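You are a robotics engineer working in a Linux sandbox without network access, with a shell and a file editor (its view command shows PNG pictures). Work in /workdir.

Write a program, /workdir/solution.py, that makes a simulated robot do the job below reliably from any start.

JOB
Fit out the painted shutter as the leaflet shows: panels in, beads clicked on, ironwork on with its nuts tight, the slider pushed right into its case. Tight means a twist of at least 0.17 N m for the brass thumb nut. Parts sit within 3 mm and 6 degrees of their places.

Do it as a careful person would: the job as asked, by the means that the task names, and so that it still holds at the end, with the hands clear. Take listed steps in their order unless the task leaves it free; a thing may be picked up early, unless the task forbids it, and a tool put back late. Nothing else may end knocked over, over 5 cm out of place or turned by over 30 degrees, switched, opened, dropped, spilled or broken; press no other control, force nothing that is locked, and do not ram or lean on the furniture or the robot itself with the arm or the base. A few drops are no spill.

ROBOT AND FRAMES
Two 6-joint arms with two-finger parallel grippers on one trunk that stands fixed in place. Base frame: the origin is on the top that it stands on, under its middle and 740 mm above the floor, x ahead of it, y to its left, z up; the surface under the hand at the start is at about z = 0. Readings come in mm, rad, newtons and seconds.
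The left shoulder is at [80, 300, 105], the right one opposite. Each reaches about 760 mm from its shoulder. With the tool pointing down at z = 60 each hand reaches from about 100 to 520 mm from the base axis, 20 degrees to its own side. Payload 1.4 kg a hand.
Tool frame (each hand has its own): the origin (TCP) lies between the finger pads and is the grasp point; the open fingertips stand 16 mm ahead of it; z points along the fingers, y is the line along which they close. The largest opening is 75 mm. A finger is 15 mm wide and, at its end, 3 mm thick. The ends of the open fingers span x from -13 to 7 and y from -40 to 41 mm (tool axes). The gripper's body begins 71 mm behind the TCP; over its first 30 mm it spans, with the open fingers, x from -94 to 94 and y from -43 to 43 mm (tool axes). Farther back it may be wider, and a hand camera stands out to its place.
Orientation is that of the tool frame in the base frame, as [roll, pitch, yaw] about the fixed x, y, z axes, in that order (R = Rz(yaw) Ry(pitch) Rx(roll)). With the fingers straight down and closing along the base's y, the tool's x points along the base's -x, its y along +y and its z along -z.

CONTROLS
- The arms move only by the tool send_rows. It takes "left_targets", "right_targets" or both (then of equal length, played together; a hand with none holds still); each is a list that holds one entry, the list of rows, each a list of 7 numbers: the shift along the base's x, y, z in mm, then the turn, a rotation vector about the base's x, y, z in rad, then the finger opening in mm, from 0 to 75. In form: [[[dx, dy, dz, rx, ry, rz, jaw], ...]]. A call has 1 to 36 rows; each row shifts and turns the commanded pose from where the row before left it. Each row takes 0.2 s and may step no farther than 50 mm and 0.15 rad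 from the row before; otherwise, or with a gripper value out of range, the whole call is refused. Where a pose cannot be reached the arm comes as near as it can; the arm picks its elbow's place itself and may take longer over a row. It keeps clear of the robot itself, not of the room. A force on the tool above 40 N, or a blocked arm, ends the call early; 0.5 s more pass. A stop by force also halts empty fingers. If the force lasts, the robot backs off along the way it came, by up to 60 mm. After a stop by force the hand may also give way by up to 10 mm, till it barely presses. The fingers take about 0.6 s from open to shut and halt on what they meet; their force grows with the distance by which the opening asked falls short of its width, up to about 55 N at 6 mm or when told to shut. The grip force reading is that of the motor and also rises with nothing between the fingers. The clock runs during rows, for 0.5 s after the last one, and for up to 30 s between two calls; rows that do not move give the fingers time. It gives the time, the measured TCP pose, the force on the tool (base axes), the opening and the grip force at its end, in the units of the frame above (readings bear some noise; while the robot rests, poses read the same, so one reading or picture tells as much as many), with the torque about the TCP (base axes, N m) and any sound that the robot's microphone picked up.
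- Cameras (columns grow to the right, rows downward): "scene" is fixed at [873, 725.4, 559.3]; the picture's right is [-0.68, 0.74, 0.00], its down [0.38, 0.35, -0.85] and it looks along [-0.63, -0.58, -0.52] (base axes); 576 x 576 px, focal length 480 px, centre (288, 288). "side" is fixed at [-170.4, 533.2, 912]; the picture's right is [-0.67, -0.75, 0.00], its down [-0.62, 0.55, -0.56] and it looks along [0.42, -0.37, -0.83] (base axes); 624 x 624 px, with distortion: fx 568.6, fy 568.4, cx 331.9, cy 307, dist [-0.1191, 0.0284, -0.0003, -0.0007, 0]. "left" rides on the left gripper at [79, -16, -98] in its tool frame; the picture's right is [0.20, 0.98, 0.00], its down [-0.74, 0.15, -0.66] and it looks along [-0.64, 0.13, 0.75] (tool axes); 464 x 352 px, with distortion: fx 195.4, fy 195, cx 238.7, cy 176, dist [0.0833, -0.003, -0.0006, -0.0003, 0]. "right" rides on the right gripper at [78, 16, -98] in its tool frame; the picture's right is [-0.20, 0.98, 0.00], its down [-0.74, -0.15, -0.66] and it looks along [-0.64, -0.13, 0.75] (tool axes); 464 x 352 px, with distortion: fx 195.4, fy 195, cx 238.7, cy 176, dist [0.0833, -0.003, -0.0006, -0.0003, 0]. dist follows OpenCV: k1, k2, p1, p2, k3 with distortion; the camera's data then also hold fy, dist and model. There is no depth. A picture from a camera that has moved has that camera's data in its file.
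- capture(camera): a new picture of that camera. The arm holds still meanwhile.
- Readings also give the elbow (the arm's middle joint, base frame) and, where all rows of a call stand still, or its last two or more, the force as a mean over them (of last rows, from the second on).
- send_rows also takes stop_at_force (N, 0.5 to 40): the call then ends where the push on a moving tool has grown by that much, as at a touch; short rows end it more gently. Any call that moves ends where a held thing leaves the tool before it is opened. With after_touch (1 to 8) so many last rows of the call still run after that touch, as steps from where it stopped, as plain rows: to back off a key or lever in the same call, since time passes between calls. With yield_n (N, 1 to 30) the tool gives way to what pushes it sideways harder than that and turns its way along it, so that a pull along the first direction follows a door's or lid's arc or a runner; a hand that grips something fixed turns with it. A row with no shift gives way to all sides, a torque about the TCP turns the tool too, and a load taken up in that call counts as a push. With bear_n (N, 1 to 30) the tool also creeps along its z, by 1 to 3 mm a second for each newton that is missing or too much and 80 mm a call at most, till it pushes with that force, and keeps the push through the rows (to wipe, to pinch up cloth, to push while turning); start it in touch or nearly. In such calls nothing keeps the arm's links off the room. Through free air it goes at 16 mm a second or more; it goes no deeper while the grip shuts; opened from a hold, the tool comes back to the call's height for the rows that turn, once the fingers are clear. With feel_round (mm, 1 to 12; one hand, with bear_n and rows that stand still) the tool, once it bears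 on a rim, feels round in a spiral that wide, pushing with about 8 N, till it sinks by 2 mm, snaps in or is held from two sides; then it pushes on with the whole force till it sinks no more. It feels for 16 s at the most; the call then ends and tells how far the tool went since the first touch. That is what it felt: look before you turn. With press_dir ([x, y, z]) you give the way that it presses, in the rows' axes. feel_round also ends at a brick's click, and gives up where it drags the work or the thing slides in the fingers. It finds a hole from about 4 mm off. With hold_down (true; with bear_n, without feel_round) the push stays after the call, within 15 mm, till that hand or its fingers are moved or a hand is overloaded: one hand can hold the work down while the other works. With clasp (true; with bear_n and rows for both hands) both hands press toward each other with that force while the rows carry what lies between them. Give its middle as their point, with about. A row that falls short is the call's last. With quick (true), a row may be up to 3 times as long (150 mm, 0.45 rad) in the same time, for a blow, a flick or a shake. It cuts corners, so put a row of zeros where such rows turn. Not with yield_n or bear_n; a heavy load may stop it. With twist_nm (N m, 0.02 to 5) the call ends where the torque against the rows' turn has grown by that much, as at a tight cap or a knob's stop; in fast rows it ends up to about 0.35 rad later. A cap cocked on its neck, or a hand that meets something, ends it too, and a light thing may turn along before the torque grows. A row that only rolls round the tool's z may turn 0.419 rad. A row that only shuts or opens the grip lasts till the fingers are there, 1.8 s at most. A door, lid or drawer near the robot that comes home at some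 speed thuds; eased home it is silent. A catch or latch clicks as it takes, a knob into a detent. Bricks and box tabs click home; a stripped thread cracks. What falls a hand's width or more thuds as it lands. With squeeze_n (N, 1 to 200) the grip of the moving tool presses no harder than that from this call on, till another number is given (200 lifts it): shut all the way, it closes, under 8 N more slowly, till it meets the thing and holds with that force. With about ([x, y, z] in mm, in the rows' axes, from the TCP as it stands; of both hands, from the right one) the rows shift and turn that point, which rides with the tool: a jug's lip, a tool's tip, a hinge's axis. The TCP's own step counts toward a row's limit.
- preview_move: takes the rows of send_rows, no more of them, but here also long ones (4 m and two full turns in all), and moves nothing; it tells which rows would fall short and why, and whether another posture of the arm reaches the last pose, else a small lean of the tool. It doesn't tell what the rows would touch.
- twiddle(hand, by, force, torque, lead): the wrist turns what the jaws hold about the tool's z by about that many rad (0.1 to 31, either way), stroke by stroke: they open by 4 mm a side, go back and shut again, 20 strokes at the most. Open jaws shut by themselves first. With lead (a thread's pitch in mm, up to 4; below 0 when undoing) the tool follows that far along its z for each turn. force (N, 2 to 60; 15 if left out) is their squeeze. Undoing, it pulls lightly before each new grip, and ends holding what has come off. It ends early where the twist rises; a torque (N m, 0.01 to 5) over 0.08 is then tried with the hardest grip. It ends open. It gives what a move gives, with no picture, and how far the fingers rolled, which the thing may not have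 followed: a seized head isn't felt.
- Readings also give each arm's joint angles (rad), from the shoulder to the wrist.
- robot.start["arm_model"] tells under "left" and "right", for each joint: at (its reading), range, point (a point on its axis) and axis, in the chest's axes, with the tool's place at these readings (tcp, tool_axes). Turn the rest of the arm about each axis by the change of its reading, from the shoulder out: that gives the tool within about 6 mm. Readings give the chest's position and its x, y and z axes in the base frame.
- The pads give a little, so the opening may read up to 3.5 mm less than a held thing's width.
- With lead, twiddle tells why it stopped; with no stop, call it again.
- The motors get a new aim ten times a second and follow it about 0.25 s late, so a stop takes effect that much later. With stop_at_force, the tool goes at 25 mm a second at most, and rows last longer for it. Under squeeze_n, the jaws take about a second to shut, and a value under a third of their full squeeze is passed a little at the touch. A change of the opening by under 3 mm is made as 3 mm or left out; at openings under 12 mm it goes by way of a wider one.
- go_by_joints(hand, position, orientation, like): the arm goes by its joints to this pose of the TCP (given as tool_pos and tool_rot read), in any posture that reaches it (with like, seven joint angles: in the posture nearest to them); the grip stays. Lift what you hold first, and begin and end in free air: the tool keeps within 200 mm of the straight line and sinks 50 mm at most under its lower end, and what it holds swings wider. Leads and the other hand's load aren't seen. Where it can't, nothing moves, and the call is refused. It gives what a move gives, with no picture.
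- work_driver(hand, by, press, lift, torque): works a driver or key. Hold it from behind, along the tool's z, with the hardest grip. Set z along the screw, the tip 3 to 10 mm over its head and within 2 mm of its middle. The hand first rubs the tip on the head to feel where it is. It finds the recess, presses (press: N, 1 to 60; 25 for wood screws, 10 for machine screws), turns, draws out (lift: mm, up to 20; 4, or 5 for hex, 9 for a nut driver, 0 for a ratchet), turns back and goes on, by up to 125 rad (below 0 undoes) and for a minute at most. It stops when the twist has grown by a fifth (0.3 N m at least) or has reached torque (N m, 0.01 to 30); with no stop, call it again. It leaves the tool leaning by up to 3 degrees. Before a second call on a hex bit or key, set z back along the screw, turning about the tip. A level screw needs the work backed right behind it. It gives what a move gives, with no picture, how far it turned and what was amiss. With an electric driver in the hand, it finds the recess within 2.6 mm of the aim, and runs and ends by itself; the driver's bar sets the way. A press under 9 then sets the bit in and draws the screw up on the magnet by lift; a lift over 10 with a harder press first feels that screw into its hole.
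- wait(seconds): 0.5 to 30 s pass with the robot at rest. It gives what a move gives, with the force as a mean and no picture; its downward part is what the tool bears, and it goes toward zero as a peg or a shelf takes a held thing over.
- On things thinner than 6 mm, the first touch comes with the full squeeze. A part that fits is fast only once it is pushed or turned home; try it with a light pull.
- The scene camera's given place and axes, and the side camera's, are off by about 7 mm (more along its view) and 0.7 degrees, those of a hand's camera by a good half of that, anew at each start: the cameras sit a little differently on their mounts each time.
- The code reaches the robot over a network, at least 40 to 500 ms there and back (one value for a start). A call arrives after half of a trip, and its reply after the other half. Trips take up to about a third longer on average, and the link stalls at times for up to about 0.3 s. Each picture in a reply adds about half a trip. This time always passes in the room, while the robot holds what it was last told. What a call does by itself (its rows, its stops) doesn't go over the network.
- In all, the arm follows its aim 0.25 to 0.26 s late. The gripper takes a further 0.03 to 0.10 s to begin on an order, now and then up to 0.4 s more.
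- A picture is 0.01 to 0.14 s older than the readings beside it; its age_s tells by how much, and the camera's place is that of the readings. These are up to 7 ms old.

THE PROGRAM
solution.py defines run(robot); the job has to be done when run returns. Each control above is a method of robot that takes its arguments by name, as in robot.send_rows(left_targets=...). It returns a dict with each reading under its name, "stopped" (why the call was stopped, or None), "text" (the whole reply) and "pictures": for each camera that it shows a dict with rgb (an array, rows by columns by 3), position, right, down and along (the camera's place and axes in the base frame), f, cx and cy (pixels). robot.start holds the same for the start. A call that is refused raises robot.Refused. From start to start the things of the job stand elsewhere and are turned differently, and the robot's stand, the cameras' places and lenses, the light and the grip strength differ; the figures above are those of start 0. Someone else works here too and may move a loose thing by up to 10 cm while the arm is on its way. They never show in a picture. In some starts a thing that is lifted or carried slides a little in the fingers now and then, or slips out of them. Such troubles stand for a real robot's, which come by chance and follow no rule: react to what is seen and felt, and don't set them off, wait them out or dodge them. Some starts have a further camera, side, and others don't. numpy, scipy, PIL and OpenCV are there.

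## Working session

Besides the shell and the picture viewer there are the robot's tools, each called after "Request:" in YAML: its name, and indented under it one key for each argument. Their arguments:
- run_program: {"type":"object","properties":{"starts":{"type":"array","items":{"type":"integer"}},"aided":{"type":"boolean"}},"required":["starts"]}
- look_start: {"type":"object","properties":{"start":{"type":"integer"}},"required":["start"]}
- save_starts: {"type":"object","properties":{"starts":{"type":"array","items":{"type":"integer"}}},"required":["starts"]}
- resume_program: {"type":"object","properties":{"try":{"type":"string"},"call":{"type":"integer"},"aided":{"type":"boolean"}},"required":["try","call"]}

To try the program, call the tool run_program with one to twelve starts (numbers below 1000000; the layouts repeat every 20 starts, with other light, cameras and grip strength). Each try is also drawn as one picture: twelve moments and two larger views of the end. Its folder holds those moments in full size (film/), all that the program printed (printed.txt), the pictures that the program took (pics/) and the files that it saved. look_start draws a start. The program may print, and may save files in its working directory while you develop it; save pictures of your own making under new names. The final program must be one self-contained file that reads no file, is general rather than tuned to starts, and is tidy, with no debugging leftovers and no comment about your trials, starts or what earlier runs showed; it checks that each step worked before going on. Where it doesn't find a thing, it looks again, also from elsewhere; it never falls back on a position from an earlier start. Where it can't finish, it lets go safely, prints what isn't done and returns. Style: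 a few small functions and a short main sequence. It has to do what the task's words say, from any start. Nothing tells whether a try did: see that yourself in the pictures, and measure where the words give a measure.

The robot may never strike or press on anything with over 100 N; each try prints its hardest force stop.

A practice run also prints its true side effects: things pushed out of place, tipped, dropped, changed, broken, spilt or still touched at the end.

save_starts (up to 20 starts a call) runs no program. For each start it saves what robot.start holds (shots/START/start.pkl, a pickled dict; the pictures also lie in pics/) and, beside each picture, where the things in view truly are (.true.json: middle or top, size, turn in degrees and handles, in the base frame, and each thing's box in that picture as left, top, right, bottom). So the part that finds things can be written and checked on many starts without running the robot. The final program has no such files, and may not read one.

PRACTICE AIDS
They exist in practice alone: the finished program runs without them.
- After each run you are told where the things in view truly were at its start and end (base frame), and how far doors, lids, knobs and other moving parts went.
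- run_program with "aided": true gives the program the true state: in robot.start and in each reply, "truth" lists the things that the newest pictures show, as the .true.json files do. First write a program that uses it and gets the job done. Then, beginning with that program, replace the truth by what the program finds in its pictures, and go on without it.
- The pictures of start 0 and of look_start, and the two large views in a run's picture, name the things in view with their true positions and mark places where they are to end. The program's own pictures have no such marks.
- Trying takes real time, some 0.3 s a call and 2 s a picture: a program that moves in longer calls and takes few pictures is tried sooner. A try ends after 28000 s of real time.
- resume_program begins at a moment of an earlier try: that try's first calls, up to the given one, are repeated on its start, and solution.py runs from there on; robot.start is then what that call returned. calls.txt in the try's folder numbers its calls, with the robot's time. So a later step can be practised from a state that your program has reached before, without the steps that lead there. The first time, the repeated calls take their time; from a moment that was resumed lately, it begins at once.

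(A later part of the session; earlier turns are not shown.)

```bash
cd /workdir && cat src/c_arm.py src/d_plan.py
```

```text
# ---------------------------------------------------------------- arms

DOWN = np.diag([-1., 1, -1, 1])                        # the tool with its fingers straight down
FLANGE = shift(-44, 0, -166.25) @ DOWN                 # the tool as seen from the wrist
LOW = np.array([-2.4, -1.5, -1.0, -3.05, -1.5, -2.04])
HIGH = np.array([2.4, 2.0, 1.45, -.05, 1.5, 2.04])
# The left hand's finger outlines as its camera sees them, each from its root outside over the tip to the inside.
FINGERS = np.array([[[5.3, -25.7, -59.5], [5.4, -25.6, -54.7], [5.3, -8.1, -12.7], [4.9, -3.5, 14.1],
                     [4.6, -.8, 16.3], [-11.4, -.4, 9.3], [-50.5, -2.8, -35.5]],
                    [[3.3, 24.5, -65.6], [5.0, 22.6, -49.4], [5.3, 6.9, -12.4], [5.1, 2.0, 15.3],
                     [3.9, 0, 16.0], [-6.6, -1.5, 12.4], [-49.4, 1.7, -32.4]]])
# Errors of an arm: its foot, joint zeros, sag, the tool's seat, and what holds near the last look alone.
ERRORS = np.r_[spread((20, 20, 5), (1, 1, 3.5)), np.radians([2.5] * 4 + [5] + [.8] * 5), spread(1, .3), spread(.8, .2)]
LOCAL = slice(22, 28)


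def forward(a):
    """The tool's pose, from the arm's foot, at joint angles a."""
    return (turn(2, a[0]) @ shift(20, 0, 105) @ turn(1, a[1]) @ shift(0, 0, 264) @ turn(1, a[2]) @ shift(245, 0, 60)
            @ turn(1, a[3]) @ shift(0, 0, -74) @ turn(0, a[4]) @ turn(2, a[5]) @ FLANGE)


def inverse(tool):
    """Joint angles for tool poses given from the arm's foot; out of reach the elbow is past its limit."""
    x, y, up, _ = np.moveaxis(tool @ inv(FLANGE), (-2, -1), (0, 1))
    swing, forearm = np.arctan2(y[3], x[3]), np.hypot(245, 60)
    out, aside = np.cos(swing) * x + np.sin(swing) * y, np.cos(swing) * y - np.sin(swing) * x
    pitch = np.arctan2(out[2], up[2])
    r, z = out[3] - 20 + 74 * np.sin(pitch), up[3] - 105 + 74 * np.cos(pitch)
    bend = np.arccos(np.clip((r * r + z * z - 264 ** 2 - forearm ** 2) / (2 * 264 * forearm), -1, 1))
    shoulder = np.arctan2(r, z) - np.arctan2(forearm * np.sin(bend), 264 + forearm * np.cos(bend))
    elbow = bend - np.arctan2(245, 60)
    return np.stack([swing, shoulder, elbow, pitch - shoulder - elbow, -np.arcsin(np.clip(aside[2], -1, 1)),
                     np.arctan2(aside[0], aside[1])], -1)


TUCKED = inverse(shift(270, 0, 200) @ turn(1, -.26) @ DOWN)


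def slack(a):
    """How far, in rad, joint angles are from their nearest limit."""
    return np.minimum(a - LOW, HIGH - a).min(-1)


def joint_path(corners, step=.12):
    """Joint angles in even steps from the first corner through the others."""
    path = []
    for a, b in zip(corners, corners[1:]):
        count = int(max(np.abs(b - a).max() / step, norm(forward(a)[:3, 3] - forward(b)[:3, 3]) / (290 * step))) + 1
        path += [a + (b - a) * (k + 1) / count for k in range(count)]
    return path


def routes(start, goal):
    """Ways for the tool from one pose to another: straight, then level at several heights, then more and more drawn in."""
    a, b = inverse(start), inverse(goal)
    straight = [start, *map(forward, joint_path([a, b]))]
    for lift in (None, 0, 12, 25):
        heights = np.linspace(start[2, 3], goal[2, 3], len(straight))
        route = [shift(0, 0, (z if lift is None else heights.max() + lift) - T[2, 3]) @ T for z, T in zip(heights, straight)]
        if slack(inverse(np.array(route))).min() > 0:
            yield route[1:] if lift is None else route + [goal]
    for tuck in (0, .1, .2, .35, .6, 1):
        corners = [a, *(end + tuck * (TUCKED - end) * (0, 1, 1, 1, 1, 0) for end in (a, b)), b]
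        yield list(map(forward, joint_path(corners)))


def between(A, B, t):
    T = shift(*(A[:3, 3] + t * (B[:3, 3] - A[:3, 3])))
    T[:3, :3] = A[:3, :3] @ from_vector(t * to_vector(inv(A) @ B))[:3, :3]
    return T


def rows_through(poses, jaw):
    return [[*map(float, B[:3, 3] - A[:3, 3]), *map(float, to_vector(B @ inv(A))[3:].round(9)), jaw]
            for A, B in zip(poses, poses[1:])]


class Arm:
    """One arm with its hand camera. Its methods take and give true poses, in shutter axes."""

    def __init__(self, robot, name, sounds):
        self.robot, self.name, self.sounds, self.side = robot, name, sounds, 1 if name == "left" else -1
        self.foot = shift(60, 300 * self.side, 0)           # in the robot's axes
        self.stand = self.foot                              # in shutter axes, once the shutter is found
        self.errors, self.doubt = np.zeros(len(ERRORS)), np.diag(ERRORS ** 2)
        self.reply, self.jaw = robot.start, 75.
        self.held = self.grasp = self.taken = None          # the part in the hand, the grip and its first pose there
        self.lost = None                                    # the kind and the last pose of a part that slipped out
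        self.shunned, self.previewed = [], {}               # tool poses that went wrong, and those asked about
        self.looked_from, self.gains = self.reading(), 1
        self.mount = self.given_mount = inv(self.foot @ self.reading()) @ View(robot.start["pictures"][name]).pose

    def read(self, what):
        return self.reply[f"{self.name}_{what}"]

    def reading(self):
        T = shift(*self.read("tool_pos"))
        T[:3, :3] = Rotation.from_euler("xyz", self.read("tool_rot")).as_matrix()
        return inv(self.foot) @ T

    def true(self, reading, errors=None):
        """Where the tool is when it reads so."""
        e, a = self.errors if errors is None else errors, inverse(reading)
        upper, fore, hand = np.sin(a[1]), np.cos(a[1] + a[2]), np.sin(a[1:4].sum())
        sag = [0, e[11] * upper + e[12] * fore, e[13] * fore, e[14] * hand, e[15] * np.sin(a[4]), 0]
        bent = forward(a + np.r_[0, e[6:11]] + sag) @ inv(forward(a)) @ reading
        return self.stand @ from_vector(e[:6]) @ bent @ from_vector(e[16:22] + e[LOCAL])

    def tool(self):
        return self.true(self.reading())

    def aim(self, goal):
        """The reading at which the tool is at the goal."""
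        reading = inv(self.stand @ from_vector(self.errors[:6])) @ goal
        for _ in range(3):
            reading = reading @ inv(self.true(reading)) @ goal
        return reading

    def call(self, control, **arguments):
        try:
            self.reply = getattr(self.robot, control)(**arguments)
        except self.robot.Refused as refusal:
            raise Trouble(f"a move was refused: {refusal}")
        self.sounds.add(str(self.reply.get("heard", "")))
        if self.held and self.read("gripper_width") < self.grasp.width - 6:
            self.held, self.lost = None, (self.held.kind, self.tool() @ self.held.pose)
            raise Trouble("it slipped out of the fingers")
        return self.reply

    def play(self, readings, jaw=None, rest=0, origin=None, **options):
        """Moves on through these readings, from the present one unless told otherwise. Returns why it stopped early."""
        self.jaw = self.jaw if jaw is None else float(min(jaw, 75))
        poses = [self.reading() if origin is None else origin]
        for goal in readings:
            step, start = to_vector(inv(poses[-1]) @ goal), poses[-1]
            count = int(max(norm(step[:3]) / 40, norm(step[3:]) / (.4 if options.get("quick") else .14))) + 1
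            poses += [between(start, goal, (k + 1) / count) for k in range(count)]
        rows = rows_through(poses + poses[-1:] * rest, self.jaw)
        for first in range(0, len(rows), 36):
            if self.call("send_rows", **{self.name + "_targets": [rows[first:first + 36]]}, **options)["stopped"]:
                break
        return self.reply["stopped"]

    def angles(self, goals):
        """Roughly, the joint readings at which the tool is at the goals."""
        return inverse(inv(self.stand @ from_vector(self.errors[:6])) @ goals) - np.r_[0, self.errors[6:11]]

    def reaches(self, goal):
        """Whether the arm gets to a goal without meeting itself. Near its own foot, the robot is asked."""
        out, key = (goal - self.stand)[:2, 3], tuple(np.rint(goal[:3] * (30, 30, 30, .3)).flat)
        if norm(out) < 215 and key not in self.previewed:
            end = inverse(self.aim(shift(*-4 * unit(out), 0) @ goal))
            path = joint_path([inverse(self.reading()), np.r_[end[0], TUCKED[1:5], end[5]], end], .35)
            rows = rows_through([self.reading(), *map(forward, path)], 75.)
            self.previewed[key] = "every row is in reach" in self.robot.preview_move(**{self.name + "_targets": [rows]})
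        return self.previewed.get(key, True)

    def give_up(self, goal, why):
        """Ends a step, and has the planner prefer another tool pose next time."""
        self.shunned.append(goal)
        raise Trouble(why)

    def leaned(self, goal):
        """The goal, leaned outward as little as brings it within reach."""
        x, y = goal[:2, 3] - self.stand[:2, 3]
        pivot = spot(*goal[:3, 3], np.degrees(np.arctan2(y, x)))
        choices = np.array([pivot @ turn(1, -lean) @ inv(pivot) @ goal for lean in np.arange(0, .9, .02)])
        return choices[slack(self.angles(choices)).clip(max=.03).argmax()]

    def move(self, goal, **options):
        return self.play([self.aim(goal)], **options)

    def grip(self, opening):
        self.play([], opening, rest=1)
        return self.read("gripper_width")

    def press(self, way, newtons, **options):
        """Bears on something in a direction."""
        way = unit((self.aim(shift(*10 * way) @ self.tool()) - self.reading())[:3, 3])
        self.play([], rest=6, bear_n=newtons, press_dir=way.tolist(), **options)

    def settle(self, goal, within=.7, tries=5):
        """Creeps up to a goal in free air, against the joints' friction."""
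        for _ in range(tries):
            if apart(self.tool(), goal) < within or self.move(goal, rest=1):
                break

    def fingers(self, width):
        return (FINGERS + np.array([[[0, -width / 2, 0]], [[0, width / 2, 0]]])) * (1, self.side, 1)

    def capture(self):
        """A picture that knows the arm's reading and the hand's opening."""
        view = View(self.robot.capture(camera=self.name)["pictures"][self.name])
        view.rgb *= self.gains
        view.reading, view.width = inv(self.foot) @ view.pose @ inv(self.given_mount), self.read("gripper_width")
        return view

    def mask_hand(self, view):
        hand = np.zeros(view.free.shape, np.uint8)
        for u in view.pixels(carry(inv(self.mount), self.fingers(view.width))):
            cv2.fillPoly(hand, [np.rint(np.vstack([u, (u[-1, 0], 400), (u[0, 0], 400)])).astype(np.int32)], 1)
        hand[int(u[-1, 1]) - 15:] = 1
        view.free &= cv2.dilate(hand, np.ones((7, 7))) == 0

    def calibrate_mount(self, views):
        """Finds the camera's true place on the hand from the open fingers' outlines."""
        ends = self.fingers(75)
        edge = np.repeat(range(6), (6, 25, 14, 1, 4, 25))
        t = np.concatenate([(np.arange(n) + .5) / n for n in np.bincount(edge)])[:, None]
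        points = (ends[:, edge] * (1 - t) + ends[:, edge + 1] * t).reshape(-1, 3)
        tangents = ((ends[:, edge + 1] - ends[:, edge]) * np.array([-1, 1])[:, None, None] * self.side).reshape(-1, 3)
        sides, prior = np.tile((ANY, BLACK), (len(points), 1)), np.diag(spread((3, 3, 6), .4) ** -2)

        def seen(d):
            back = inv(self.given_mount @ from_vector(d))
            return carry(back, points), *views[0].normals(carry(back, points), tangents @ back[:3, :3].T)

        def contrast(d):
            there, normal, _ = seen(d)
            pixels = views[0].pixels(there) + np.array([-3, 3])[:, None, None] * normal
            return sum(-np.diff(tint(view.colours(pixels))[..., 0], axis=0).clip(-.2, 0).mean() for view in views)

        d = max((np.r_[xyz, 0, 0, 0.] for xyz in box(range(-9, 10, 3), range(-9, 10, 3), range(-20, 21, 4))), key=contrast)
        for reach in (8, 6, 4, 3, 2, 2):
            there, normal, moves = seen(d)
            jacobian, H, g = -np.c_[moves, np.cross(there, moves)], prior.copy(), -prior @ d
            for view in views:
                offset, merit = find_edges(view, view.pixels(there), normal, sides, reach)
                weight = 4 / len(views) * merit / (1 + (4 * offset / reach) ** 2)
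                H += jacobian.T @ (jacobian * weight[:, None])
                g += jacobian.T @ (weight * offset)
            d = d + np.linalg.solve(H, g)
        self.mount = self.given_mount @ from_vector(d)

    def expect(self, view):
        """Sets the view's pose by the arm's model; what was local to the last look fades with distance."""
        keep = .9 * np.exp(-norm(to_vector(inv(self.looked_from) @ view.reading) * (1, 1, 1, 200, 200, 200)) / 60)
        self.errors[LOCAL] *= keep
        self.doubt[LOCAL] *= keep
        self.doubt[:, LOCAL] *= keep
        self.doubt[LOCAL, LOCAL] += np.diag(ERRORS[LOCAL] ** 2) * (1 - keep ** 2)
        self.looked_from = view.reading
        view.pose = self.true(view.reading) @ self.mount
        return view.pose

    def learn(self, view, parts, rough=False):
        """Fits a view and folds the camera pose that it shows into the arm's errors, as a Kalman filter.

        While the model is still rough, the fit starts from many poses. Returns how well the view fits.
        """
        expected = self.expect(view)
        jacobian = np.array([to_vector(inv(expected) @ self.true(view.reading, self.errors + d) @ self.mount)
                             for d in np.eye(len(ERRORS)) * 1e-5]).T / 1e-5
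        before, starts, fits = jacobian @ self.doubt @ jacobian.T, [expected], []
        if rough:
            starts += [inv(shutter_match([view], (0, 0), 330, range(-14, 15, 2))) @ expected]
            starts += [start @ from_vector(d) for d in np.random.default_rng(0).multivariate_normal(np.zeros(6), before, 8)
                       for start in starts]
        for view.pose in starts:
            after, agreement = fit_camera(view, expected, before, parts, (14, 10, 7) * rough + (8, 5, 3, 2, 2))
            miss = to_vector(inv(expected) @ view.pose)
            fits.append((agreement - .06 * bool(fits) - miss @ inv(before) @ miss / 400, after, view.pose))
            if fits[-1][0] > .62:
                break
        agreement, after, view.pose = max(fits, key=lambda fit: fit[0])
        gain, errors = self.doubt @ jacobian.T @ inv(before), self.errors
        for _ in range(3):
            miss = to_vector(inv(self.true(view.reading) @ self.mount) @ view.pose)
            self.errors = errors + gain @ (miss + jacobian @ (self.errors - errors))
        self.doubt = self.doubt - gain @ (before - after) @ gain.T
        return agreement

    def calibrate(self, views, order):
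        """Fits the arm's model afresh to views of the shutter, taken in this order. Tells whether they agree."""
        self.errors, self.doubt = np.zeros(len(ERRORS)), np.diag(ERRORS ** 2)
        self.calibrate_mount(views)
        for view in views:
            self.mask_hand(view)
        agreements = [self.learn(views[k], [], rough=True) for k in order]
        say(" ".join("%.2f" % a for a in agreements), self.errors[:3], np.degrees(self.errors[3:11]), 100 * white_balance(views))
        if min(agreements[:2]) < .5:
            return False
        self.gains = white_balance(views)
        for view in views:
            view.rgb *= self.gains
        return True


# ---------------------------------------------------------------- planning

# The leaflet on its stand behind the board, and the wall at the bench's end.
ROOM = Shape([(np.vstack([box((240, 440), (-245, 245), [0]), box([340], (-245, 245), [290])]), ANY),
              (box((-900, 900), (-900, -765), (0, 900)), ANY)])
# The arms' feet and the camera mast, in the robot's axes.
TRUNK = Shape([(rod((60, y, 0), (60, y, 170), 48), ANY) for y in (300, -300)]
              + [(box((25, 97), (y - 102, y + 102), (0, 8)), ANY) for y in (300, -300)]
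              + [(rod((0, 0, 0), (0, 0, 55), 55), ANY), (rod((0, 0, 0), (0, 0, 600), 25), ANY)])

RELAY = 2.5      # the cost of setting a part down on its way
SLIDE = 122      # how far outside its place the slider starts
# A part that is let go this many degrees from a stance topples into it.
LEAN = {"long bead": 30, "short bead": 30, "handle": 28, "nut": 14, "slider": 13}


class Grip:
    """A way to hold a part: the pads' place, the tool's turn and tilt when the part is rolled so, and the width held.

    A makeshift grip serves to move a part, but not to fit it.
    """

    def __init__(self, point, roll, degrees, tilt, width, cost, makeshift):
        self.makeshift = makeshift
        self.pose = (shift(*point) @ turn(0, -np.radians(roll)) @ spot(0, 0, 0, degrees) @ turn(1, -np.radians(tilt))
                     @ DOWN @ shift(0, 0, -9))
        self.width, self.opening, self.cost = width, width + 12, cost + (tilt / (50 if roll else 30)) ** 2


def grips(point, turns, width, cost=0., tilts=range(-20, 41, 5), roll=0, makeshift=False):
    return [Grip(point, roll, degrees, tilt, width, cost, makeshift) for degrees in turns for tilt in tilts]


ALONG, ACROSS, WIDE = (0, 180), (90, 270), range(-45, 46, 5)
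# A bead that lies on its side or its back is taken by the very fingertips, to be toppled.
BEAD_HOLDS = ((0, 10.5, 18, 0), (9.5, 7, 14, 90), (-9.5, 7, 14, -90), (0, -1, 18, 180))
BEAD_GRIPS = sum((grips((0, y, z), ALONG, width, roll=roll)
                  + sum((grips((x, y, z), ALONG, width, 1, range(-45, 46, 15), roll, True) for x in (-26, 26)), [])
                  for y, z, width, roll in BEAD_HOLDS), [])
GRIPS = {"panel": grips((0, 0, 20), ALONG, 40) + grips((0, 0, 20), ACROSS, 60, .3),
         "long bead": BEAD_GRIPS,
         "short bead": BEAD_GRIPS,
         "hinge": grips((0, 29.6, 12), ALONG, 15) + grips((0, 29.6, 11), ACROSS, 51, .3),
         "case": grips((5, 0, 14), ALONG, 17),
         "handle": (grips((0, 0, 33), ALONG, 10) + grips((28, 0, 30), ALONG, 10, 1) + grips((-28, 0, 30), ALONG, 10, 1)
                    + grips((0, 3, 36.3), ALONG, 10, roll=102)),
         "nut": (grips((0, 0, 15), range(0, 360, 20), 24, tilts=(0, 10, 20, 30))
                 + grips((0, 1, 13.8), ACROSS, 24, tilts=WIDE, roll=90)
                 + grips((0, 0, 9), ACROSS, 24, tilts=WIDE, roll=180)
                 + grips((0, 0, 9), (0, 30, 60, 120, 150, 180, 210, 240, 300, 330), 24, tilts=[0], roll=180)),
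         "slider": (grips((-41.5, 0, 28), range(0, 360, 30), 15.5, tilts=(0, 10, 20, 30))
                    + grips((-41.5, 2, 26.5), ACROSS, 15.5, tilts=WIDE, roll=82)
                    + grips((-41.5, -2, 26.5), ACROSS, 15.5, tilts=WIDE, roll=-82))}


# A finger at several heights z of the tool: how far it reaches back along x, and how thick it is.
SECTIONS = ((13, -6, 3), (7, -12, 4.5), (0, -20, 6), (-12, -31, 8), (-30, -48, 15), (-52, -55, 25))
FINGER = Shape([(np.vstack([box((5, back), (0, thick), [z]) for z, back, thick in some]), BLACK)
                for some in (SECTIONS[:4], SECTIONS[3:])])


def hand_points(opening):
    """Points (x, y, z, radius) that cover the fingers, the hand, its camera and the wrist, in tool axes."""
    points = [(x, s * (opening / 2 + t), z, 0) for z, back, thick in SECTIONS for x in np.linspace(5, back, 3)
              for t in (0, thick) for s in (1, -1)]
    points += [(x, y, -81, 10) for x in (-84, -56, -28, 0) for y in (-45, 0, 45)]
    return np.array(points + [(79, 16, -98, 20), (79, -16, -98, 20), (-44, 0, -130, 45)])


def clearance(arm, tool, opening, parts, load=None):
    """Least distance of the hand, the wrist and a part in the hand from all else."""
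    hand = hand_points(opening)
    wrist = tool @ inv(FLANGE) @ turn(2, -arm.angles(tool)[5])
    points = np.vstack([carry(tool, hand[:, :3]), carry(wrist, [(55, 0, 0), (0, 0, 74)])])
    radii = np.r_[hand[:, 3], 50, 50]
    if load:
        points = np.vstack([points, carry(tool @ load.pose, load.shape.skin)])
        radii = np.r_[radii, np.zeros(len(load.shape.skin))]
    things = [(SHUTTER, np.eye(4)), (ROOM, np.eye(4)), (TRUNK, arm.stand @ inv(arm.foot))]
    near = [(p.shape, p.pose) for p in parts if norm(p.pose[:3, 3] - tool[:3, 3]) < p.shape.radius + 130]
    gaps = [(shape.distance(carry(inv(pose), points)) - radii).min() for shape, pose in things + near]
    if near:
        x, y, z = carry(inv(tool), np.vstack([carry(pose, shape.skin) for shape, pose in near])).T
        gaps.append(FINGER.distance(np.c_[x, abs(y) - opening / 2, z]).min())
    return min(gaps)


def reach_cost(arm, tools):
    """0 where tool poses, and those a little above them, are well within reach; more toward its limits."""
    spare = np.minimum(slack(arm.angles(tools)), slack(arm.angles(shift(0, 0, 20) @ tools)))
    return np.where(spare > .015, 2 * ramp(spare, .15, .015) ** 2, np.inf)


def room_cost(arm, tool, grip, parts):
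    gap = clearance(arm, shift(0, 0, 6) @ tool, grip.opening, parts)
    cost = 4 * ramp(gap, 6, 0) + 20 * ramp(gap, 0, -10) + 2 * sum(apart(tool, bad) < 12 for bad in arm.shunned)
    return cost if arm.reaches(tool) else np.inf


def cheapest(choices, extra):
    """The least (cost, choice) of such pairs after a dearer reckoning adds extra(*choice) to each."""
    best = np.inf, None
    for cost, choice in sorted(choices, key=lambda pair: pair[0]):
        if cost >= best[0]:
            break
        best = min(best, (cost + extra(*choice), choice), key=lambda pair: pair[0])
    return best


def stroke(arm, place, parts):
    """The longest run of tool poses, turning clockwise, along which a hand can turn a nut on its stud."""
    radial = np.degrees(np.arctan2(*(place - arm.stand)[1::-1, 3]))
    runs = [[]]
    for degrees in range(140, -141, -7):
        upright = spot(*place[:3, 3], radial + degrees) @ shift(0, 0, 3) @ GRIPS["nut"][0].pose
        tool = arm.leaned(upright)
        if (apart(tool, upright) < 3.5 and slack(arm.angles(tool)) > .02 and clearance(arm, tool, 34, parts) > 1
                and arm.reaches(tool)):
            runs[-1].append(tool)
        else:
            runs.append([])
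    return max(runs, key=len)


def transfer(arms, kind, source, places, parts, final=False):
    """The cheapest way (cost, (arm, grip, pose)) for one hand to bring a part from a pose to one of some places."""
    steep = -.2 if not final else -.99 if kind == "nut" else -.7
    ways = [g for g in GRIPS[kind] if source[2] @ g.pose[:, 2] < -.65 and abs(source[2] @ g.pose[:, 1]) < .5
            and places[0][2] @ g.pose[:, 2] < steep and not (final and g.makeshift)]
    poses, choices = np.array([g.pose for g in ways]), []
    for arm in arms if ways else []:
        take = reach_cost(arm, source @ poses) + [g.cost for g in ways]
        if take.min() == np.inf:
            continue
        run = stroke(arm, places[0], parts) if final and kind == "nut" else []
        for pose in places:
            cost = take + reach_cost(arm, pose @ poses)
            if final and kind == "slider":
                cost += reach_cost(arm, pose @ shift(SLIDE, 0, 0) @ poses)
            if final and kind == "nut":    # it goes on early in a stroke, and the longer that is the better
                step = (pose @ poses)[:, :3, 1] @ np.array([t[:3, 1] for t in run]).reshape(-1, 3).T
                cost += np.where(step > .997, 14 / (len(run) - np.arange(len(run))), np.inf).min(1, initial=np.inf)
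            choices += [(c, (arm, g, pose)) for c, g in zip(cost, ways) if c < np.inf]
    return cheapest(choices, lambda arm, g, pose: sum(room_cost(arm, p @ g.pose, g, parts) for p in (source, pose)))


def free_spots(arms, kind, roll, parts, margin=2):
    """Level places, clear of all else and away from the arms' feet, where a part can lie in a stance."""
    corners = carry(laid(kind, roll), SHAPES[kind].corners)
    low, high = corners.min(0) - margin, corners.max(0) + margin
    sole = box(*(np.linspace(low[i], high[i], int((high[i] - low[i]) / 7) + 2) for i in (0, 1)), [3])
    things = [(p.shape, p.pose) for p in parts] + [(TRUNK, arms[0].stand @ inv(arms[0].foot))]
    for x, y in itertools.product((-215, -185, -90, 0, 90, 180), range(-400, 401, 40)):
        if min(norm(arm.stand[:2, 3] - (x, y)) for arm in arms) < 190:
            continue
        z = ground(np.array([[x, y, 0.]]))[0]
        for degrees in [0] if kind == "nut" else range(0, 180, 45):
            above = carry(spot(x, y, z, degrees), sole)
            if (SHUTTER.distance(above - (0, 0, 4)).max() < 0 and SHUTTER.distance(above).min() > 1.5
                    and all(thing.distance(carry(inv(there), np.vstack([above, above + 24 * UP]))).min() > 12
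                            for thing, there in things)):
                yield from (spot(x, y, z, degrees + more) for more in range(0, 360, 45 if kind == "nut" else 180))


def toppling(kind, roll):
    """The next stance on the way to upright, and the roll at which the part is let go to fall into it."""
    toward = 90 if roll == 180 else 0
    return toward, toward + np.sign(roll) * LEAN.get(kind, 0)


def plan(arms, part, place, parts):
    """The next move (cost, (arm, grip, pose)) for a part: to its place, or first to a spot on the way there."""
    kind, roll, others = part.kind, stance(part.kind, part.pose), [p for p in parts if p is not part]

    def onward(ground_pose, lying):
        source = ground_pose @ laid(kind, lying)
        if lying:
            return RELAY + transfer(arms, kind, source, [ground_pose @ laid(kind, toppling(kind, lying)[1])], others)[0]
        return transfer(arms, kind, source, variants(kind, place), others, True)[0]

    if entered(kind, part.pose, place):
        return transfer(arms, kind, part.pose, [min(variants(kind, place), key=lambda p: apart(p, part.pose))], others, True)
    best = transfer(arms, kind, part.pose, variants(kind, place), others, True)
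    for lying, held_at in [toppling(kind, roll)] + [(roll, roll)] * bool(roll):
        moves = []
        for pose in free_spots(arms, kind, lying, others, 8 if roll else 2) if best[0] > RELAY * (1 + bool(lying)) else []:
            cost, move = transfer(arms, kind, part.pose, [pose @ laid(kind, held_at)], others)
            way = sum(norm((pose - end)[:2, 3]) for end in (part.pose, place))
            moves.append((cost + RELAY + way / 1000, (move, pose)))
        cost, choice = cheapest(moves, lambda _, pose: onward(pose, lying))
        if cost < best[0]:
            best = cost, choice[0]
    return best
```

```bash
cd /workdir && cat src/e_job.py src/dev.py exp/e8.py
```

```text
# ---------------------------------------------------------------- the job

# What the left hand looks at to see its side of the bench; mirrored for the right.
SIGHTS = [(120, 440), (150, 220), (40, 60), (-90, 0), (-150, 200), (-20, 320), (-130, 460)]
LEVELS = (BOARD, TOP + 8)    # about where loose parts lie: beside the shutter or on it
# Where a part that has caught is tried next: mm along the tool's x and y, and degrees about its z.
PECKS = [(0, 0, 0), (0, 0, 0), (1.7, 0, 0), (-1.7, 0, 0), (0, 1.3, .4), (0, -1.3, -.4)]
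# Degrees by which a part that is held by a round piece may turn about the tool's axes.
WOBBLE = {"handle": (3, 1.2, .3), "slider": (.7, 1.2, 2.5)}
TIGHT = .23      # N m, with a margin for the wrist's friction


def track(view, arm, parts):
    """Finds the held part in the hand: near where it was taken, unless it has clearly slid."""
    tool, (roll, pitch, yaw) = view.pose @ inv(arm.mount), WOBBLE.get(arm.held.kind, (.7, 1.2, .7))

    def fitted(slide, doubt, reaches):
        guess = Part(arm.held.kind, tool @ slide @ arm.taken)
        return fit_part([view], guess, parts, doubt, reaches, tool @ shift(0, 0, 9))

    best = fitted(np.eye(4), spread((1.2, .3, .4), (roll, pitch, yaw)), (5, 3, 2, 2))
    slid = max((fitted(shift(x, 0, z) @ turn(1, a), spread((4, .3, 3), (roll, 6, yaw)), (10, 7, 5, 3, 2, 2))
                for x, z, a in ((0, 0, 0), (0, 5, 0), (8, 0, 0), (-8, 0, 0), (0, 2, .2), (0, 2, -.2))), key=lambda p: p.score)
    say("    track %.2f" % best.score, mm(inv(tool) @ best.pose @ inv(arm.taken)), "%.2f" % slid.score, mm(inv(tool) @ slid.pose @ inv(arm.taken)))
    if slid.score > best.score + .15:
        say("  SLID", mm(inv(tool) @ slid.pose @ inv(arm.taken)), "%.2f %.2f" % (best.score, slid.score))
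        best, arm.taken = slid, inv(tool) @ slid.pose
    arm.held.pose, arm.held.score = inv(tool) @ best.pose, best.score


def twist(arm):
    return -np.dot(arm.read("moment"), arm.reading()[:3, 2])


def twist_withstood(arm):
    """Grips the nut and twists it harder and harder; tells whether the wrist's torque shows that it is tight."""
    arm.play([], 0, rest=1, squeeze_n=200)
    origin, torques = arm.reading(), []
    while len(torques) < 16 and arm.read("gripper_width") > 18:
        arm.play([origin @ turn(2, .03)], rest=1, origin=origin)
        torques.append(twist(arm))
        say("%.2f" % torques[-1], end=" ")
        if len(torques) > 2 and np.mean(torques[-2:]) > TIGHT + .04:
            return True
    return len(torques) == 16 and np.mean(torques[-4:]) > TIGHT


class Job:
    def __init__(self, robot):
        self.robot, self.parts, self.sounds = robot, [], set()
        self.arms = [Arm(robot, name, self.sounds) for name in ("left", "right")]
        self.working = self.arms[1]

    def loose(self, kind):
        return [p for p in self.parts if p.kind == kind and not p.fitted]

    def fitted(self):
        return [p for p in self.parts if p.fitted]

    def others(self, part):
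        return [p for p in self.parts if p is not part]

    def listed(self, part):
        return any(p.kind == part.kind and p.overlaps(part) for p in self.parts)

    # ------------------------------------------------------------ getting about

    def swing(self, arm, goal, jaw=None):
        """Goes to a pose by the lowest route that keeps clear of things."""
        ends, opening = (arm.reading(), arm.aim(goal)), max(arm.read("gripper_width"), jaw or 0)

        def gap(reading):
            return clearance(arm, arm.true(reading), opening, self.parts, arm.held)

        enough, ways = min(14, gap(ends[0]) - 1, gap(ends[1]) - 1), []
        for route in routes(*ends):
            ways.append((min(gap(between(A, B, t)) for A, B in zip([ends[0]] + route, route) for t in (.5, 1)), route))
            if ways[-1][0] >= enough:
                break
        stopped = arm.play(max(ways, key=lambda way: way[0])[1], jaw)
        if stopped:
            raise Trouble(stopped)
        arm.settle(goal, 4, 2)

    def park(self, arm):
        self.swing(arm, arm.stand @ spot(0, 0, 0, 35 * arm.side) @ shift(210, 0, 150) @ turn(1, -.1) @ DOWN)

    def travel(self, arm, goal, jaw=None):
        if self.working is not arm:
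            self.park(self.working)
        self.working = arm
        self.swing(arm, arm.leaned(goal), jaw)

    def rise(self, arm, height):
        arm.settle(arm.leaned(shift(0, 0, height) @ arm.tool()), 4, 3)

    # ------------------------------------------------------------ looking

    def look(self, arm):
        """Takes a picture, and refines the arm's model and the held part's pose by it."""
        view = arm.capture()
        arm.mask_hand(view)
        arm.learn(view, self.parts + ([Part(arm.held.kind, arm.tool() @ arm.held.pose)] if arm.held else []))
        if arm.held:
            track(view, arm, self.parts)
            note_held(view, arm, self.parts)
        return view

    def stations(self, arm, roll=0):
        """Tool poses from which this hand sees its side of the bench."""
        for x, y in SIGHTS:
            x, y, _ = carry(inv(arm.stand), (x, y * arm.side, 0))
            radius = np.clip(np.hypot(x, y) - 70, 165, 430)
            tilt = np.clip((np.hypot(x, y) - radius - 25) / 250, -.2, .35)
            yield arm.stand @ turn(2, np.arctan2(y, x)) @ spot(radius, 0, 175, roll) @ turn(1, -tilt) @ DOWN

    def look_around(self, point):
        """Views of a spot from three sides, by the nearer hand."""
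        arm = min(self.arms, key=lambda a: abs(norm(a.stand[:2, 3] - point[:2]) - 250))
        radial, views = np.degrees(np.arctan2(*(point - arm.stand[:3, 3])[1::-1])), []
        for roll in (70, 0, -70):
            poses = [spot(*point[:2], height, radial + share * roll) @ shift(out, 0, 0) @ turn(1, -tilt) @ DOWN
                     for share in (1, .5) for height in (105, 140)
                     for out, tilt in ((-45, .25), (-10, 0), (40, -.2), (-120, .45), (-200, .6))]
            pose = next((p for p in poses if slack(arm.angles(p)) > .05 and clearance(arm, p, 75, self.parts) > 20), None)
            if pose is not None:
                self.travel(arm, pose, 75)
                views.append(self.look(arm))
        return views or [self.look(arm)]

    def scan(self, view, kinds, level=BOARD):
        """Takes the loose parts in view into the list; of those that overlap or are too many, the better seen stay."""
        kept = self.fitted()
        middle = np.r_[view.pose[:2, 3] + 180 * view.pose[:2, 2], level]
        found = [p for kind in kinds for p in detect(view, kind, middle, 270, kept) if p.whole and p.score > .5]
        for part in found:
            part.sure = part.score > .62 and part.pose[2, 2] > .998
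            if "bead" in part.kind:
                part.pose = nearest_alike(part.kind, part.pose, spot(0, 0, 0, heading(part.pose)))
        for part in sorted(found + [p for p in self.parts if not p.fitted], key=lambda p: -p.score - p.shape.radius / 400):
            if sum(p.kind == part.kind for p in kept) < len(STEPS[part.kind]) and not any(part.overlaps(p) for p in kept):
                kept.append(part)
        self.parts = kept

    def locate(self, kind, guess):
        """Studies from several sides how a part that is not on the list lies, at or near a guessed pose."""
        fallen = Part(kind, resting(SHAPES[kind], guess, self.parts)[0])
        views, leads = self.look_around(fallen.middle()), []
        seen = [(p, view) for view in views for level in LEVELS
                for p in detect(view, kind, (*fallen.middle()[:2], level), 170, self.fitted())]
        for part, view in sorted(seen, key=lambda pair: -pair[0].score):
            if not self.listed(part) and all(norm(part.middle() - p.middle()) > 4 for p, _ in leads):
                leads.append((part, view))
        found = [examine([view] + [v for v in views if v is not view], kind, part.pose, self.parts)
                 for part, view in leads[:3] + [(fallen, views[0])]]
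        part = max((p for p in found if not self.listed(p)), key=lambda p: p.score, default=fallen)
        if .2 < part.score < .65:    # it may lean on something
            part = max([part] + [refit(views, kind, part.pose @ rolled(kind, roll), self.parts) for roll in range(30, 360, 30)],
                       key=lambda p: p.score - .04 * (p is not part))
        say("  locate", "%.2f" % part.score, self.robot.n, kind, len(views), " ".join("%.2f" % p.score for p in found), mm(part.pose))
        note_part(views, part)
        if part.score > .36:
            part.pose = nearest_alike(kind, part.pose, guess) if "bead" in kind else part.pose
            part.sure = part.studied = True
            self.parts.append(part)

    def search(self, kind):
        """Looks over the whole bench, in more and more ways, till a loose part of this kind is found."""
        for roll, arm in itertools.product((65, -65, 0), sorted(self.arms, key=lambda a: a is not self.working)):
            for pose in self.stations(arm, roll):
                self.travel(arm, pose, 75)
                view = self.look(arm)
                for level in LEVELS:
                    self.scan(view, [kind], level)
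                if self.loose(kind):
                    say("  search", self.robot.n, kind, roll, "%.2f" % self.loose(kind)[0].score, mm(self.loose(kind)[0].pose))
                    return

    def survey(self):
        """Finds the shutter, calibrates each arm on it and lists the loose parts."""
        pictures = self.robot.start["pictures"]
        shutter = shutter_match([View(pictures[c]) for c in ("scene", "side") if c in pictures], (350, 0), 600, range(-12, 13, 3))
        for arm in self.arms:
            arm.stand = inv(shutter) @ arm.foot
        for arm in self.arms:
            for roll in (0, 20, -20):
                views = []
                for pose in list(self.stations(arm, roll)):
                    self.travel(arm, pose, 75)
                    views.append(arm.capture())
                if arm.calibrate(views, (2, 3, 1, 4, 5, 0, 6)):
                    break
            else:
                raise Trouble(f"the {arm.name} camera cannot make out the shutter")
            for view in views:
                self.scan(view, STEPS)

    # ------------------------------------------------------------ handling

    def confirm(self, arm, part, grip, thorough):
        """Looks at a loose part from near, and makes sure that it still lies about as expected."""
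        view, others, doubtful = self.look(arm), self.others(part), thorough and not part.studied
        seen, rivals = refit([view], part.kind, part.pose, others), []
        if doubtful or thorough and seen.score < .4:
            rivals = [examine([view], part.kind, seen.pose, others)]
            rivals += detect(view, part.kind, part.pose[:3, 3], 140, self.fitted())
        for rival in rivals:
            rival.pose = nearest_alike(part.kind, rival.pose, part.pose)
            off = to_vector(inv(part.pose) @ rival.pose)
            if rival.score > max(.55, seen.score + .2) and norm(off[:3]) < 23 and norm(off[3:]) < .2:
                seen = rival
        other_way = max([p.score for p in rivals if doubtful and p.overlaps(seen) and apart(p.pose, seen.pose) > 12], default=0)
        say("  confirm %d %.2f" % (self.robot.n, seen.score), mm(inv(part.pose) @ seen.pose), "%.2f" % other_way)
        note_part([view], seen)
        if seen.score < max(other_way, .4 if doubtful else .28) or apart(seen.pose, part.pose) > (25 if thorough else 12):
            arm.give_up(part.pose @ grip.pose, "it lies otherwise than it seemed")
        part.pose = seen.pose

    def pick(self, arm, part, grip):
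        """Looks at a part twice on the way down and grips it, anew if the hand is drawn aside by that."""
        self.travel(arm, shift(0, 0, 45) @ part.pose @ grip.pose @ shift(0, 0, -10), 75)
        part.sure = False
        self.confirm(arm, part, grip, True)
        part.studied = False
        arm.move(arm.leaned(shift(0, 0, 12) @ part.pose @ grip.pose @ shift(0, 0, -10)), jaw=grip.opening, rest=1)
        self.confirm(arm, part, grip, False)
        goal = part.pose @ grip.pose
        arm.settle(goal @ shift(0, 0, -17), 1.2, 3)
        for last in (False, True):
            arm.settle(goal, 1.2, 5)
            before = arm.tool()
            say("  at grip", mm(inv(goal) @ before), end="")
            if apart(before, goal) > 6:
                arm.give_up(goal, "the hand does not get to it")
            held = abs(arm.grip(0) - grip.width + .5) < 3.2
            say(" width", arm.read("gripper_width"), mm(inv(goal) @ arm.tool()))
            if held and (last or norm((inv(before) @ arm.tool())[[0, 2], 3]) < 1.1):
                break
            arm.grip(grip.opening)
            if not held:
                arm.give_up(goal, "the grip failed")
        self.parts.remove(part)
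        part.pose = arm.taken = from_vector(to_vector(inv(arm.tool()) @ goal) * (1, 0, 1, 0, 1, 0)) @ inv(grip.pose)
        arm.held, arm.grasp = part, grip

    def release(self, arm):
        """Opens the fingers and draws them clear."""
        part, arm.held = arm.held, None
        part.pose = arm.tool() @ part.pose
        self.parts.append(part)
        sideways = arm.tool()[2, 2] > -.4
        arm.grip(arm.grasp.opening + 12 * sideways)
        arm.settle(arm.leaned(arm.tool() @ shift(0, 0, -45 if sideways else -20)), 4, 2)
        self.rise(arm, 30)
        arm.grip(75)
        return part

    def set_down(self, arm, pose):
        """Lifts the held part, carries it to a free spot and lets it go there."""
        self.rise(arm, 30)
        self.travel(arm, shift(0, 0, 25) @ pose @ inv(arm.held.pose))
        self.look(arm)
        goal = pose @ inv(arm.held.pose)
        arm.settle(shift(0, 0, 7) @ goal, 2, 3)
        arm.move(shift(0, 0, -3) @ goal, stop_at_force=10)
        say("  set down", self.robot.n, mm(inv(pose) @ arm.tool() @ arm.held.pose), brief(arm))
        if apart(arm.tool(), goal) > 9:
            arm.give_up(goal, "it cannot be set down there")
        part = self.release(arm)
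        part.sure = pose[2, 2] > .999
        floor = carry(pose, part.shape.corners)[:, 2].min() - part.shape.corners[:, 2].min()
        lying = laid(part.kind, stance(part.kind, pose))
        part.pose = spot(*part.middle()[:2], floor, heading(part.pose)) @ shift(*-part.shape.middle[:2], 0) @ lying

    def insert(self, arm, place, peck):
        """Lines the held part up with its place and pushes it in, feeling for the way where it catches."""
        kind = arm.held.kind
        out, first, last = ENTRIES[kind]

        def tool_at(distance):
            return shift(*distance * out) @ place @ inv(arm.held.pose) @ spot(*peck[:2], 0, peck[2])

        def left():
            say("  in?", self.robot.n, mm(inv(place) @ arm.tool() @ arm.held.pose), brief(arm))
            return way_to_go(kind, arm.tool() @ arm.held.pose, place) - last

        if not entered(kind, arm.tool() @ arm.held.pose, place):
            for distance, within in ((first + 12, 2), (first + 5, .8), (first + 2, .7)):
                self.look(arm)
                arm.settle(arm.leaned(tool_at(distance)), within, 4)
            say("  hover", self.robot.n, mm(inv(place) @ arm.tool() @ arm.held.pose))
            self.sounds.clear()
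            arm.move(tool_at(first - 2), stop_at_force=12)
        elif left() < 2.9:
            return True
        for feel in (0,) if kind == "handle" else (0, 3):
            if feel:
                arm.press(-out, 12, feel_round=feel)
                if abs(left()) < 3:
                    return True
            arm.move(tool_at(last - 3), stop_at_force=14)
            arm.press(-out, 10)
            if abs(left()) < 3:
                return True
        return False

    def drive_home(self, arm):
        """Clicks a bead on or pushes the slider to its stop, and then eases the push."""
        def clicked():
            return any("snap" in sound for sound in self.sounds)

        kind = arm.held.kind
        for newtons in [18] if kind == "slider" else (18, 26, 30) if "bead" in kind else []:
            if kind == "slider" or not clicked():
                arm.press(-ENTRIES[kind][0], newtons)
                say("  pressed", newtons, (arm.tool() @ arm.held.pose)[:3, 3], brief(arm))
        arm.press(-ENTRIES[kind][0], 1)
        return "bead" not in kind or clicked()

    def tighten(self, arm, place):
        """Runs the nut down, stroke by stroke, till it withstands a measured twist."""
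        run = [arm.aim(tool) for tool in stroke(arm, place, self.parts)]
        if not run:
            return False

        def nearest():
            return int(np.argmin([apart(arm.reading(), reading) for reading in run]))

        nut, arm.held, tight, empty = arm.held, None, False, 0
        say("  stroke", len(run), nearest(), end=" ")
        for k in range(750 // len(run)):
            ahead = [arm.reading()] + run[nearest()::3]
            stopped = arm.play(ahead, 0, squeeze_n=45, twist_nm=.1, quick=True)
            empty = 0 if arm.read("gripper_width") > 18 else empty + 1
            down, origin = stopped or empty or twist(arm) > .15, arm.reading() if stopped else ahead[-1]
            if down:
                say("\n  stop", k, "%.2f" % twist(arm), mm(inv(run[nearest()]) @ arm.reading()), brief(arm)[:90], end=" ")
            arm.play([origin] + run[nearest()::-3] + run[:1], 36, origin=origin, quick=True)
            if down:
                arm.settle(arm.true(run[0]), 1, 3)
                tight = twist_withstood(arm)
            if tight or empty == 3:
                break
        say("strokes", k, tight, self.sounds)
        after_tight(self, arm)
        arm.play([], 36, rest=1, squeeze_n=200)
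        arm.held = nut
        return tight

    def sits(self, part, place, views):
        part.pose = place
        fit_part(views, part, self.others(part), spread((1.2, 1.2, .4), (.4, .4, 1.2)))
        say("  result %d %.2f %.2f" % (self.robot.n, part.score, inside_score(views, part)), mm(inv(place) @ part.pose))
        note_part(views, part)
        return part.score * inside_score(views, part) > .33 and apart(part.pose, place) < 3

    def put(self, arm, place):
        """Puts the held part in its place, makes it fast there and checks how it sits."""
        kind = arm.held.kind
        out, first, _ = ENTRIES[kind]
        if not entered(kind, arm.tool() @ arm.held.pose, place):
            self.rise(arm, 30)
            self.travel(arm, shift(*(first + 20) * out + 20 * (UP - out * out[2])) @ place @ inv(arm.held.pose))
        for peck in PECKS[:3] if "bead" in kind else PECKS:
            if self.insert(arm, place, peck) and self.drive_home(arm):
                fast = kind != "nut" or self.tighten(arm, place)
                part = self.release(arm)
                part.fitted = fast and (self.sits(part, place, [self.look(arm)])
                                        or self.sits(part, place, self.look_around(place[:3, 3])))
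                if not part.fitted:
                    raise Trouble("it does not sit fast in its place")
                return
            arm.settle(shift(*(first + 8) * out) @ place @ inv(arm.held.pose), 3, 2)
        goal = place @ inv(arm.held.pose)
        if "bead" in kind:    # then its groove is taken to face up
            arm.held.pose = arm.taken = arm.taken @ rolled(kind, 180)
        arm.give_up(goal, "it does not go in")

    def free_hand(self):
        """After a mishap: sets down what the hand still holds, or finds what it has lost."""
        arm = self.working
        if arm.held:
            kind, back = arm.held.kind, inv(arm.held.pose)
            roll = stance(kind, DOWN @ arm.held.pose)
            poses = [s @ laid(kind, roll) for s in free_spots(self.arms, kind, roll, self.parts)]
            spots = [(norm((p @ back - arm.tool())[:2, 3]) / 100 + float(reach_cost(arm, p @ back)), (p,)) for p in poses]
            _, choice = cheapest(spots, lambda pose: room_cost(arm, pose @ back, arm.grasp, self.parts))
            if choice:
                self.set_down(arm, *choice)
            else:
                arm.move(shift(0, 0, -150) @ arm.tool(), stop_at_force=10)
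                self.release(arm)
        else:
            self.rise(arm, 30)
        if arm.lost:
            self.locate(*arm.lost)
            arm.lost = None

    def next_part(self, kind, place):
        """The loose part of this kind that is nearest to a place, once it is known how it lies."""
        for _ in range(6):
            if not self.loose(kind):
                self.search(kind)
            part = min(self.loose(kind), key=lambda p: norm((p.pose - place)[:2, 3]), default=None)
            if part is None:
                break
            if part.sure:
                return part
            self.parts.remove(part)
            self.locate(kind, part.pose)

    def fit(self, kind, place):
        """Brings a part of this kind to its place, by way of other spots where one grip won't do."""
        mishap = None
        self.sounds.clear()
        for _ in range(24):
            try:
                if mishap:
                    self.free_hand()
                mishap, part = None, self.next_part(kind, place)
                if part is None:
                    break
                cost, move = plan(self.arms, part, place, self.parts)
                if move is None:
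                    part.sure = False
                    raise Trouble("it is out of reach")
                arm, grip, pose = move
                say(kind, self.robot.n, arm.name, "tilt %.0f" % np.degrees(np.arccos(-(part.pose @ grip.pose)[2, 2].clip(-1, 1))), "cost %.1f" % cost, mm(part.pose), "->", mm(pose))
                self.pick(arm, part, grip)
                if norm((pose - place)[:3, 3]) < 1:
                    return self.put(arm, pose)
                self.set_down(arm, pose)
            except Trouble as trouble:
                mishap = trouble
                say("  TROUBLE", self.robot.n, trouble, brief(self.working))
        raise Trouble(mishap or "it was not found")




# ======== DEV
import pickle, time, re, os, traceback
np.set_printoptions(precision=1,suppress=True,linewidth=200)
FILES={}
def out(name,mode='wb'):
    if name not in FILES: FILES[name]=open(name,mode)
    return FILES[name]
def keep(name,item): pickle.dump(item,out(name));out(name).flush()
def say(*a,end='\n'): print(*a,end=end,file=out('say.txt','w'),flush=True)
class Overtime(BaseException): pass
WALL=7000
def mm(T): return '('+' '.join('%.1f'%v for v in to_vector(T)*(1,1,1,57.3,57.3,57.3))+')'
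def brief(arm):
    t=[l for l in arm.reply['text'].split('\n') if not re.match(r'(left|right)[_ ](tool|force|moment|grip|joint|elbow|mean)|chest|time_s|truth',l)]
    t=re.sub(r'; the commanded pose[^/]*| \((left|right) hand\)|the (left|right) tool |stopped in ','',' / '.join(t)).replace('the force on the tool changed by as much as was asked','FORCE')
    return 'F%s w%.1f %s'%(np.array(arm.read('force')),arm.read('gripper_width'),t[:200])
def light(r): return {**r,'pictures':{c:None for c in r.get('pictures',{})}}
class Rec:
    def __init__(s,robot):
        s.r=robot; s.Refused=robot.Refused; s.start=robot.start; s.truth=robot.start.get('truth'); s.n=0; s.t0=time.time(); s.waited=s.sim=s.previews=0
        keep('log.stream',('start',{},light(robot.start)))
    def __getattr__(s,n):
        if n.startswith('__'): raise AttributeError(n)
        def f(**k):
            t=time.time()
            if t-s.t0>WALL: raise Overtime
            r=getattr(s.r,n)(**k)
            if n=='preview_move': s.previews+=1;return r
            r['wall']=time.time()-t; r['cpu']=time.process_time(); s.waited+=r['wall']; s.sim=r.get('time_s',s.sim)
            keep('log.stream',(n,k,light(r))); s.truth=r.get('truth',s.truth); s.n+=1
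            return r
        return f
def snap(job):
    d=dict(parts=[(p.kind,p.pose,p.score,p.fitted) for p in job.parts],working=job.working and job.working.name,
      arms=[{k:v for k,v in vars(a).items() if k not in('robot','held','grasp','sounds','previewed')} for a in job.arms])
    for a in d['arms']: a['reply']={k:v for k,v in a['reply'].items() if k!='pictures'}
    return pickle.loads(pickle.dumps(d))
def restore(job,d):
    job.parts=[]
    for k,pose,sc,f in d['parts']:
        p=Part(k,pose,sc);p.fitted=f;p.sure=True;job.parts.append(p)
    for a,v in zip(job.arms,d['arms']):
        vars(a).update(v)
        if a.name==d['working']:job.working=a
SNAPS={};LOOKS=[]
_learn=Arm.learn
def learn(arm,view,parts,**k):
    a=_learn(arm,view,parts,**k);view.look=dict(n=view.n,arm=arm.name,pose=view.pose.copy(),mount=arm.mount,gains=arm.gains,width=view.width,agreement=a,held=False,
        part=None,parts=[(q.kind,q.pose.copy(),q.fitted) for q in parts]);LOOKS.append(view.look)
    return a
Arm.learn=learn
def note_held(view,arm,parts):
    view.look.update(held=True,part=(arm.held.kind,arm.held.pose.copy(),arm.held.score),before=arm.taken.copy(),parts=[(q.kind,q.pose.copy(),q.fitted) for q in parts])
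def note_part(views,p):
    for v in views:v.look.update(part=(p.kind,p.pose.copy(),p.score),parts=[q for q in v.look['parts'] if q[2] or q[0]!=p.kind or norm((q[1]-p.pose)[:3,3])>25])
def after_tight(job,arm):pass
TABLE={0: [873.0, 725.0, 559.0], 1: [1027.0, 992.0, 647.0], 2: [854.0, 797.0, 456.0], 3: [-318.0, 815.0, 563.0], 4: [-587.0, 935.0, 531.0], 5: [3.0, 67.0, 1156.0], 6: [961.0, 1674.0, 510.0], 7: [210.0, 1009.0, 592.0], 8: [-634.0, 1102.0, 386.0], 9: [-28.0, 1021.0, 346.0], 10: [-471.0, 1146.0, 544.0], 11: [-560.0, 1190.0, 486.0], 12: [-376.0, 1110.0, 614.0], 13: [933.0, 1055.0, 650.0], 14: [-586.0, 1020.0, 522.0], 15: [-360.0, 915.0, 499.0], 16: [7.0, -493.0, 1036.0], 17: [-269.0, 966.0, 570.0], 18: [217.0, 1426.0, 553.0], 19: [17.0, -571.0, 898.0]}
def which(R): return min(TABLE,key=lambda s:norm(np.subtract(R.start["pictures"]["scene"]["position"],TABLE[s])))
_capture=Arm.capture
def capture(arm):
    v=_capture(arm);v.n=getattr(arm.robot,'n',0);return v
Arm.capture=capture
def run(robot):
    R=Rec(robot);t=time.process_time()
    try: main(R)
    except Overtime: say('OVERTIME');print('OVERTIME')
    except Exception: say(traceback.format_exc());print('CRASH')
    finally:
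        import resource
        say('calls',R.n,'previews',R.previews,'cpu %.0f'%(time.process_time()-t),'waited %.0f'%R.waited,'wall %.0f'%(time.time()-R.t0),'sim',R.sim,'MB',resource.getrusage(0).ru_maxrss//1024)
        pickle.dump(SNAPS,open('snaps.pkl','wb'));pickle.dump(LOOKS,open('looks.pkl','wb'))
def whole(job,R,skip=True):
    for kind,places in STEPS.items():
        for k,place in enumerate(places):
            SNAPS[R.n]=snap(job)
            try: job.fit(kind,place)
            except Trouble as t:
                say('FAILED',kind,k,t);print('FAILED',kind,k,t)
                if not skip:return
                job.free_hand()
    job.park(job.working);say('END')
def main(R):
    job=Job(R);job.survey()
    say('start',which(R),'missing',[k for k in STEPS if sum(p.kind==k for p in job.parts)<len(STEPS[k])],' '.join('%s%.2f'%(p.kind[:2],p.score) for p in job.parts))
    whole(job,R)
def after_tight(job,arm):
    if which(job.robot) in (0,3) and sum(p.kind=='nut' and p.fitted for p in job.parts)==4:
        say('STRIP',end=' ')
        for _ in range(30):
            arm.play([arm.reading()@turn(2,.03)],0,rest=1,squeeze_n=200);say('%.2f/%.2f'%(-np.dot(arm.read("moment"),arm.reading()[:3,2]),arm.read('tool_rot')[2]),arm.reply.get('heard',''),end=' ')
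            if 'crack' in str(arm.sounds) or arm.read('gripper_width')<18:break
        say()
```

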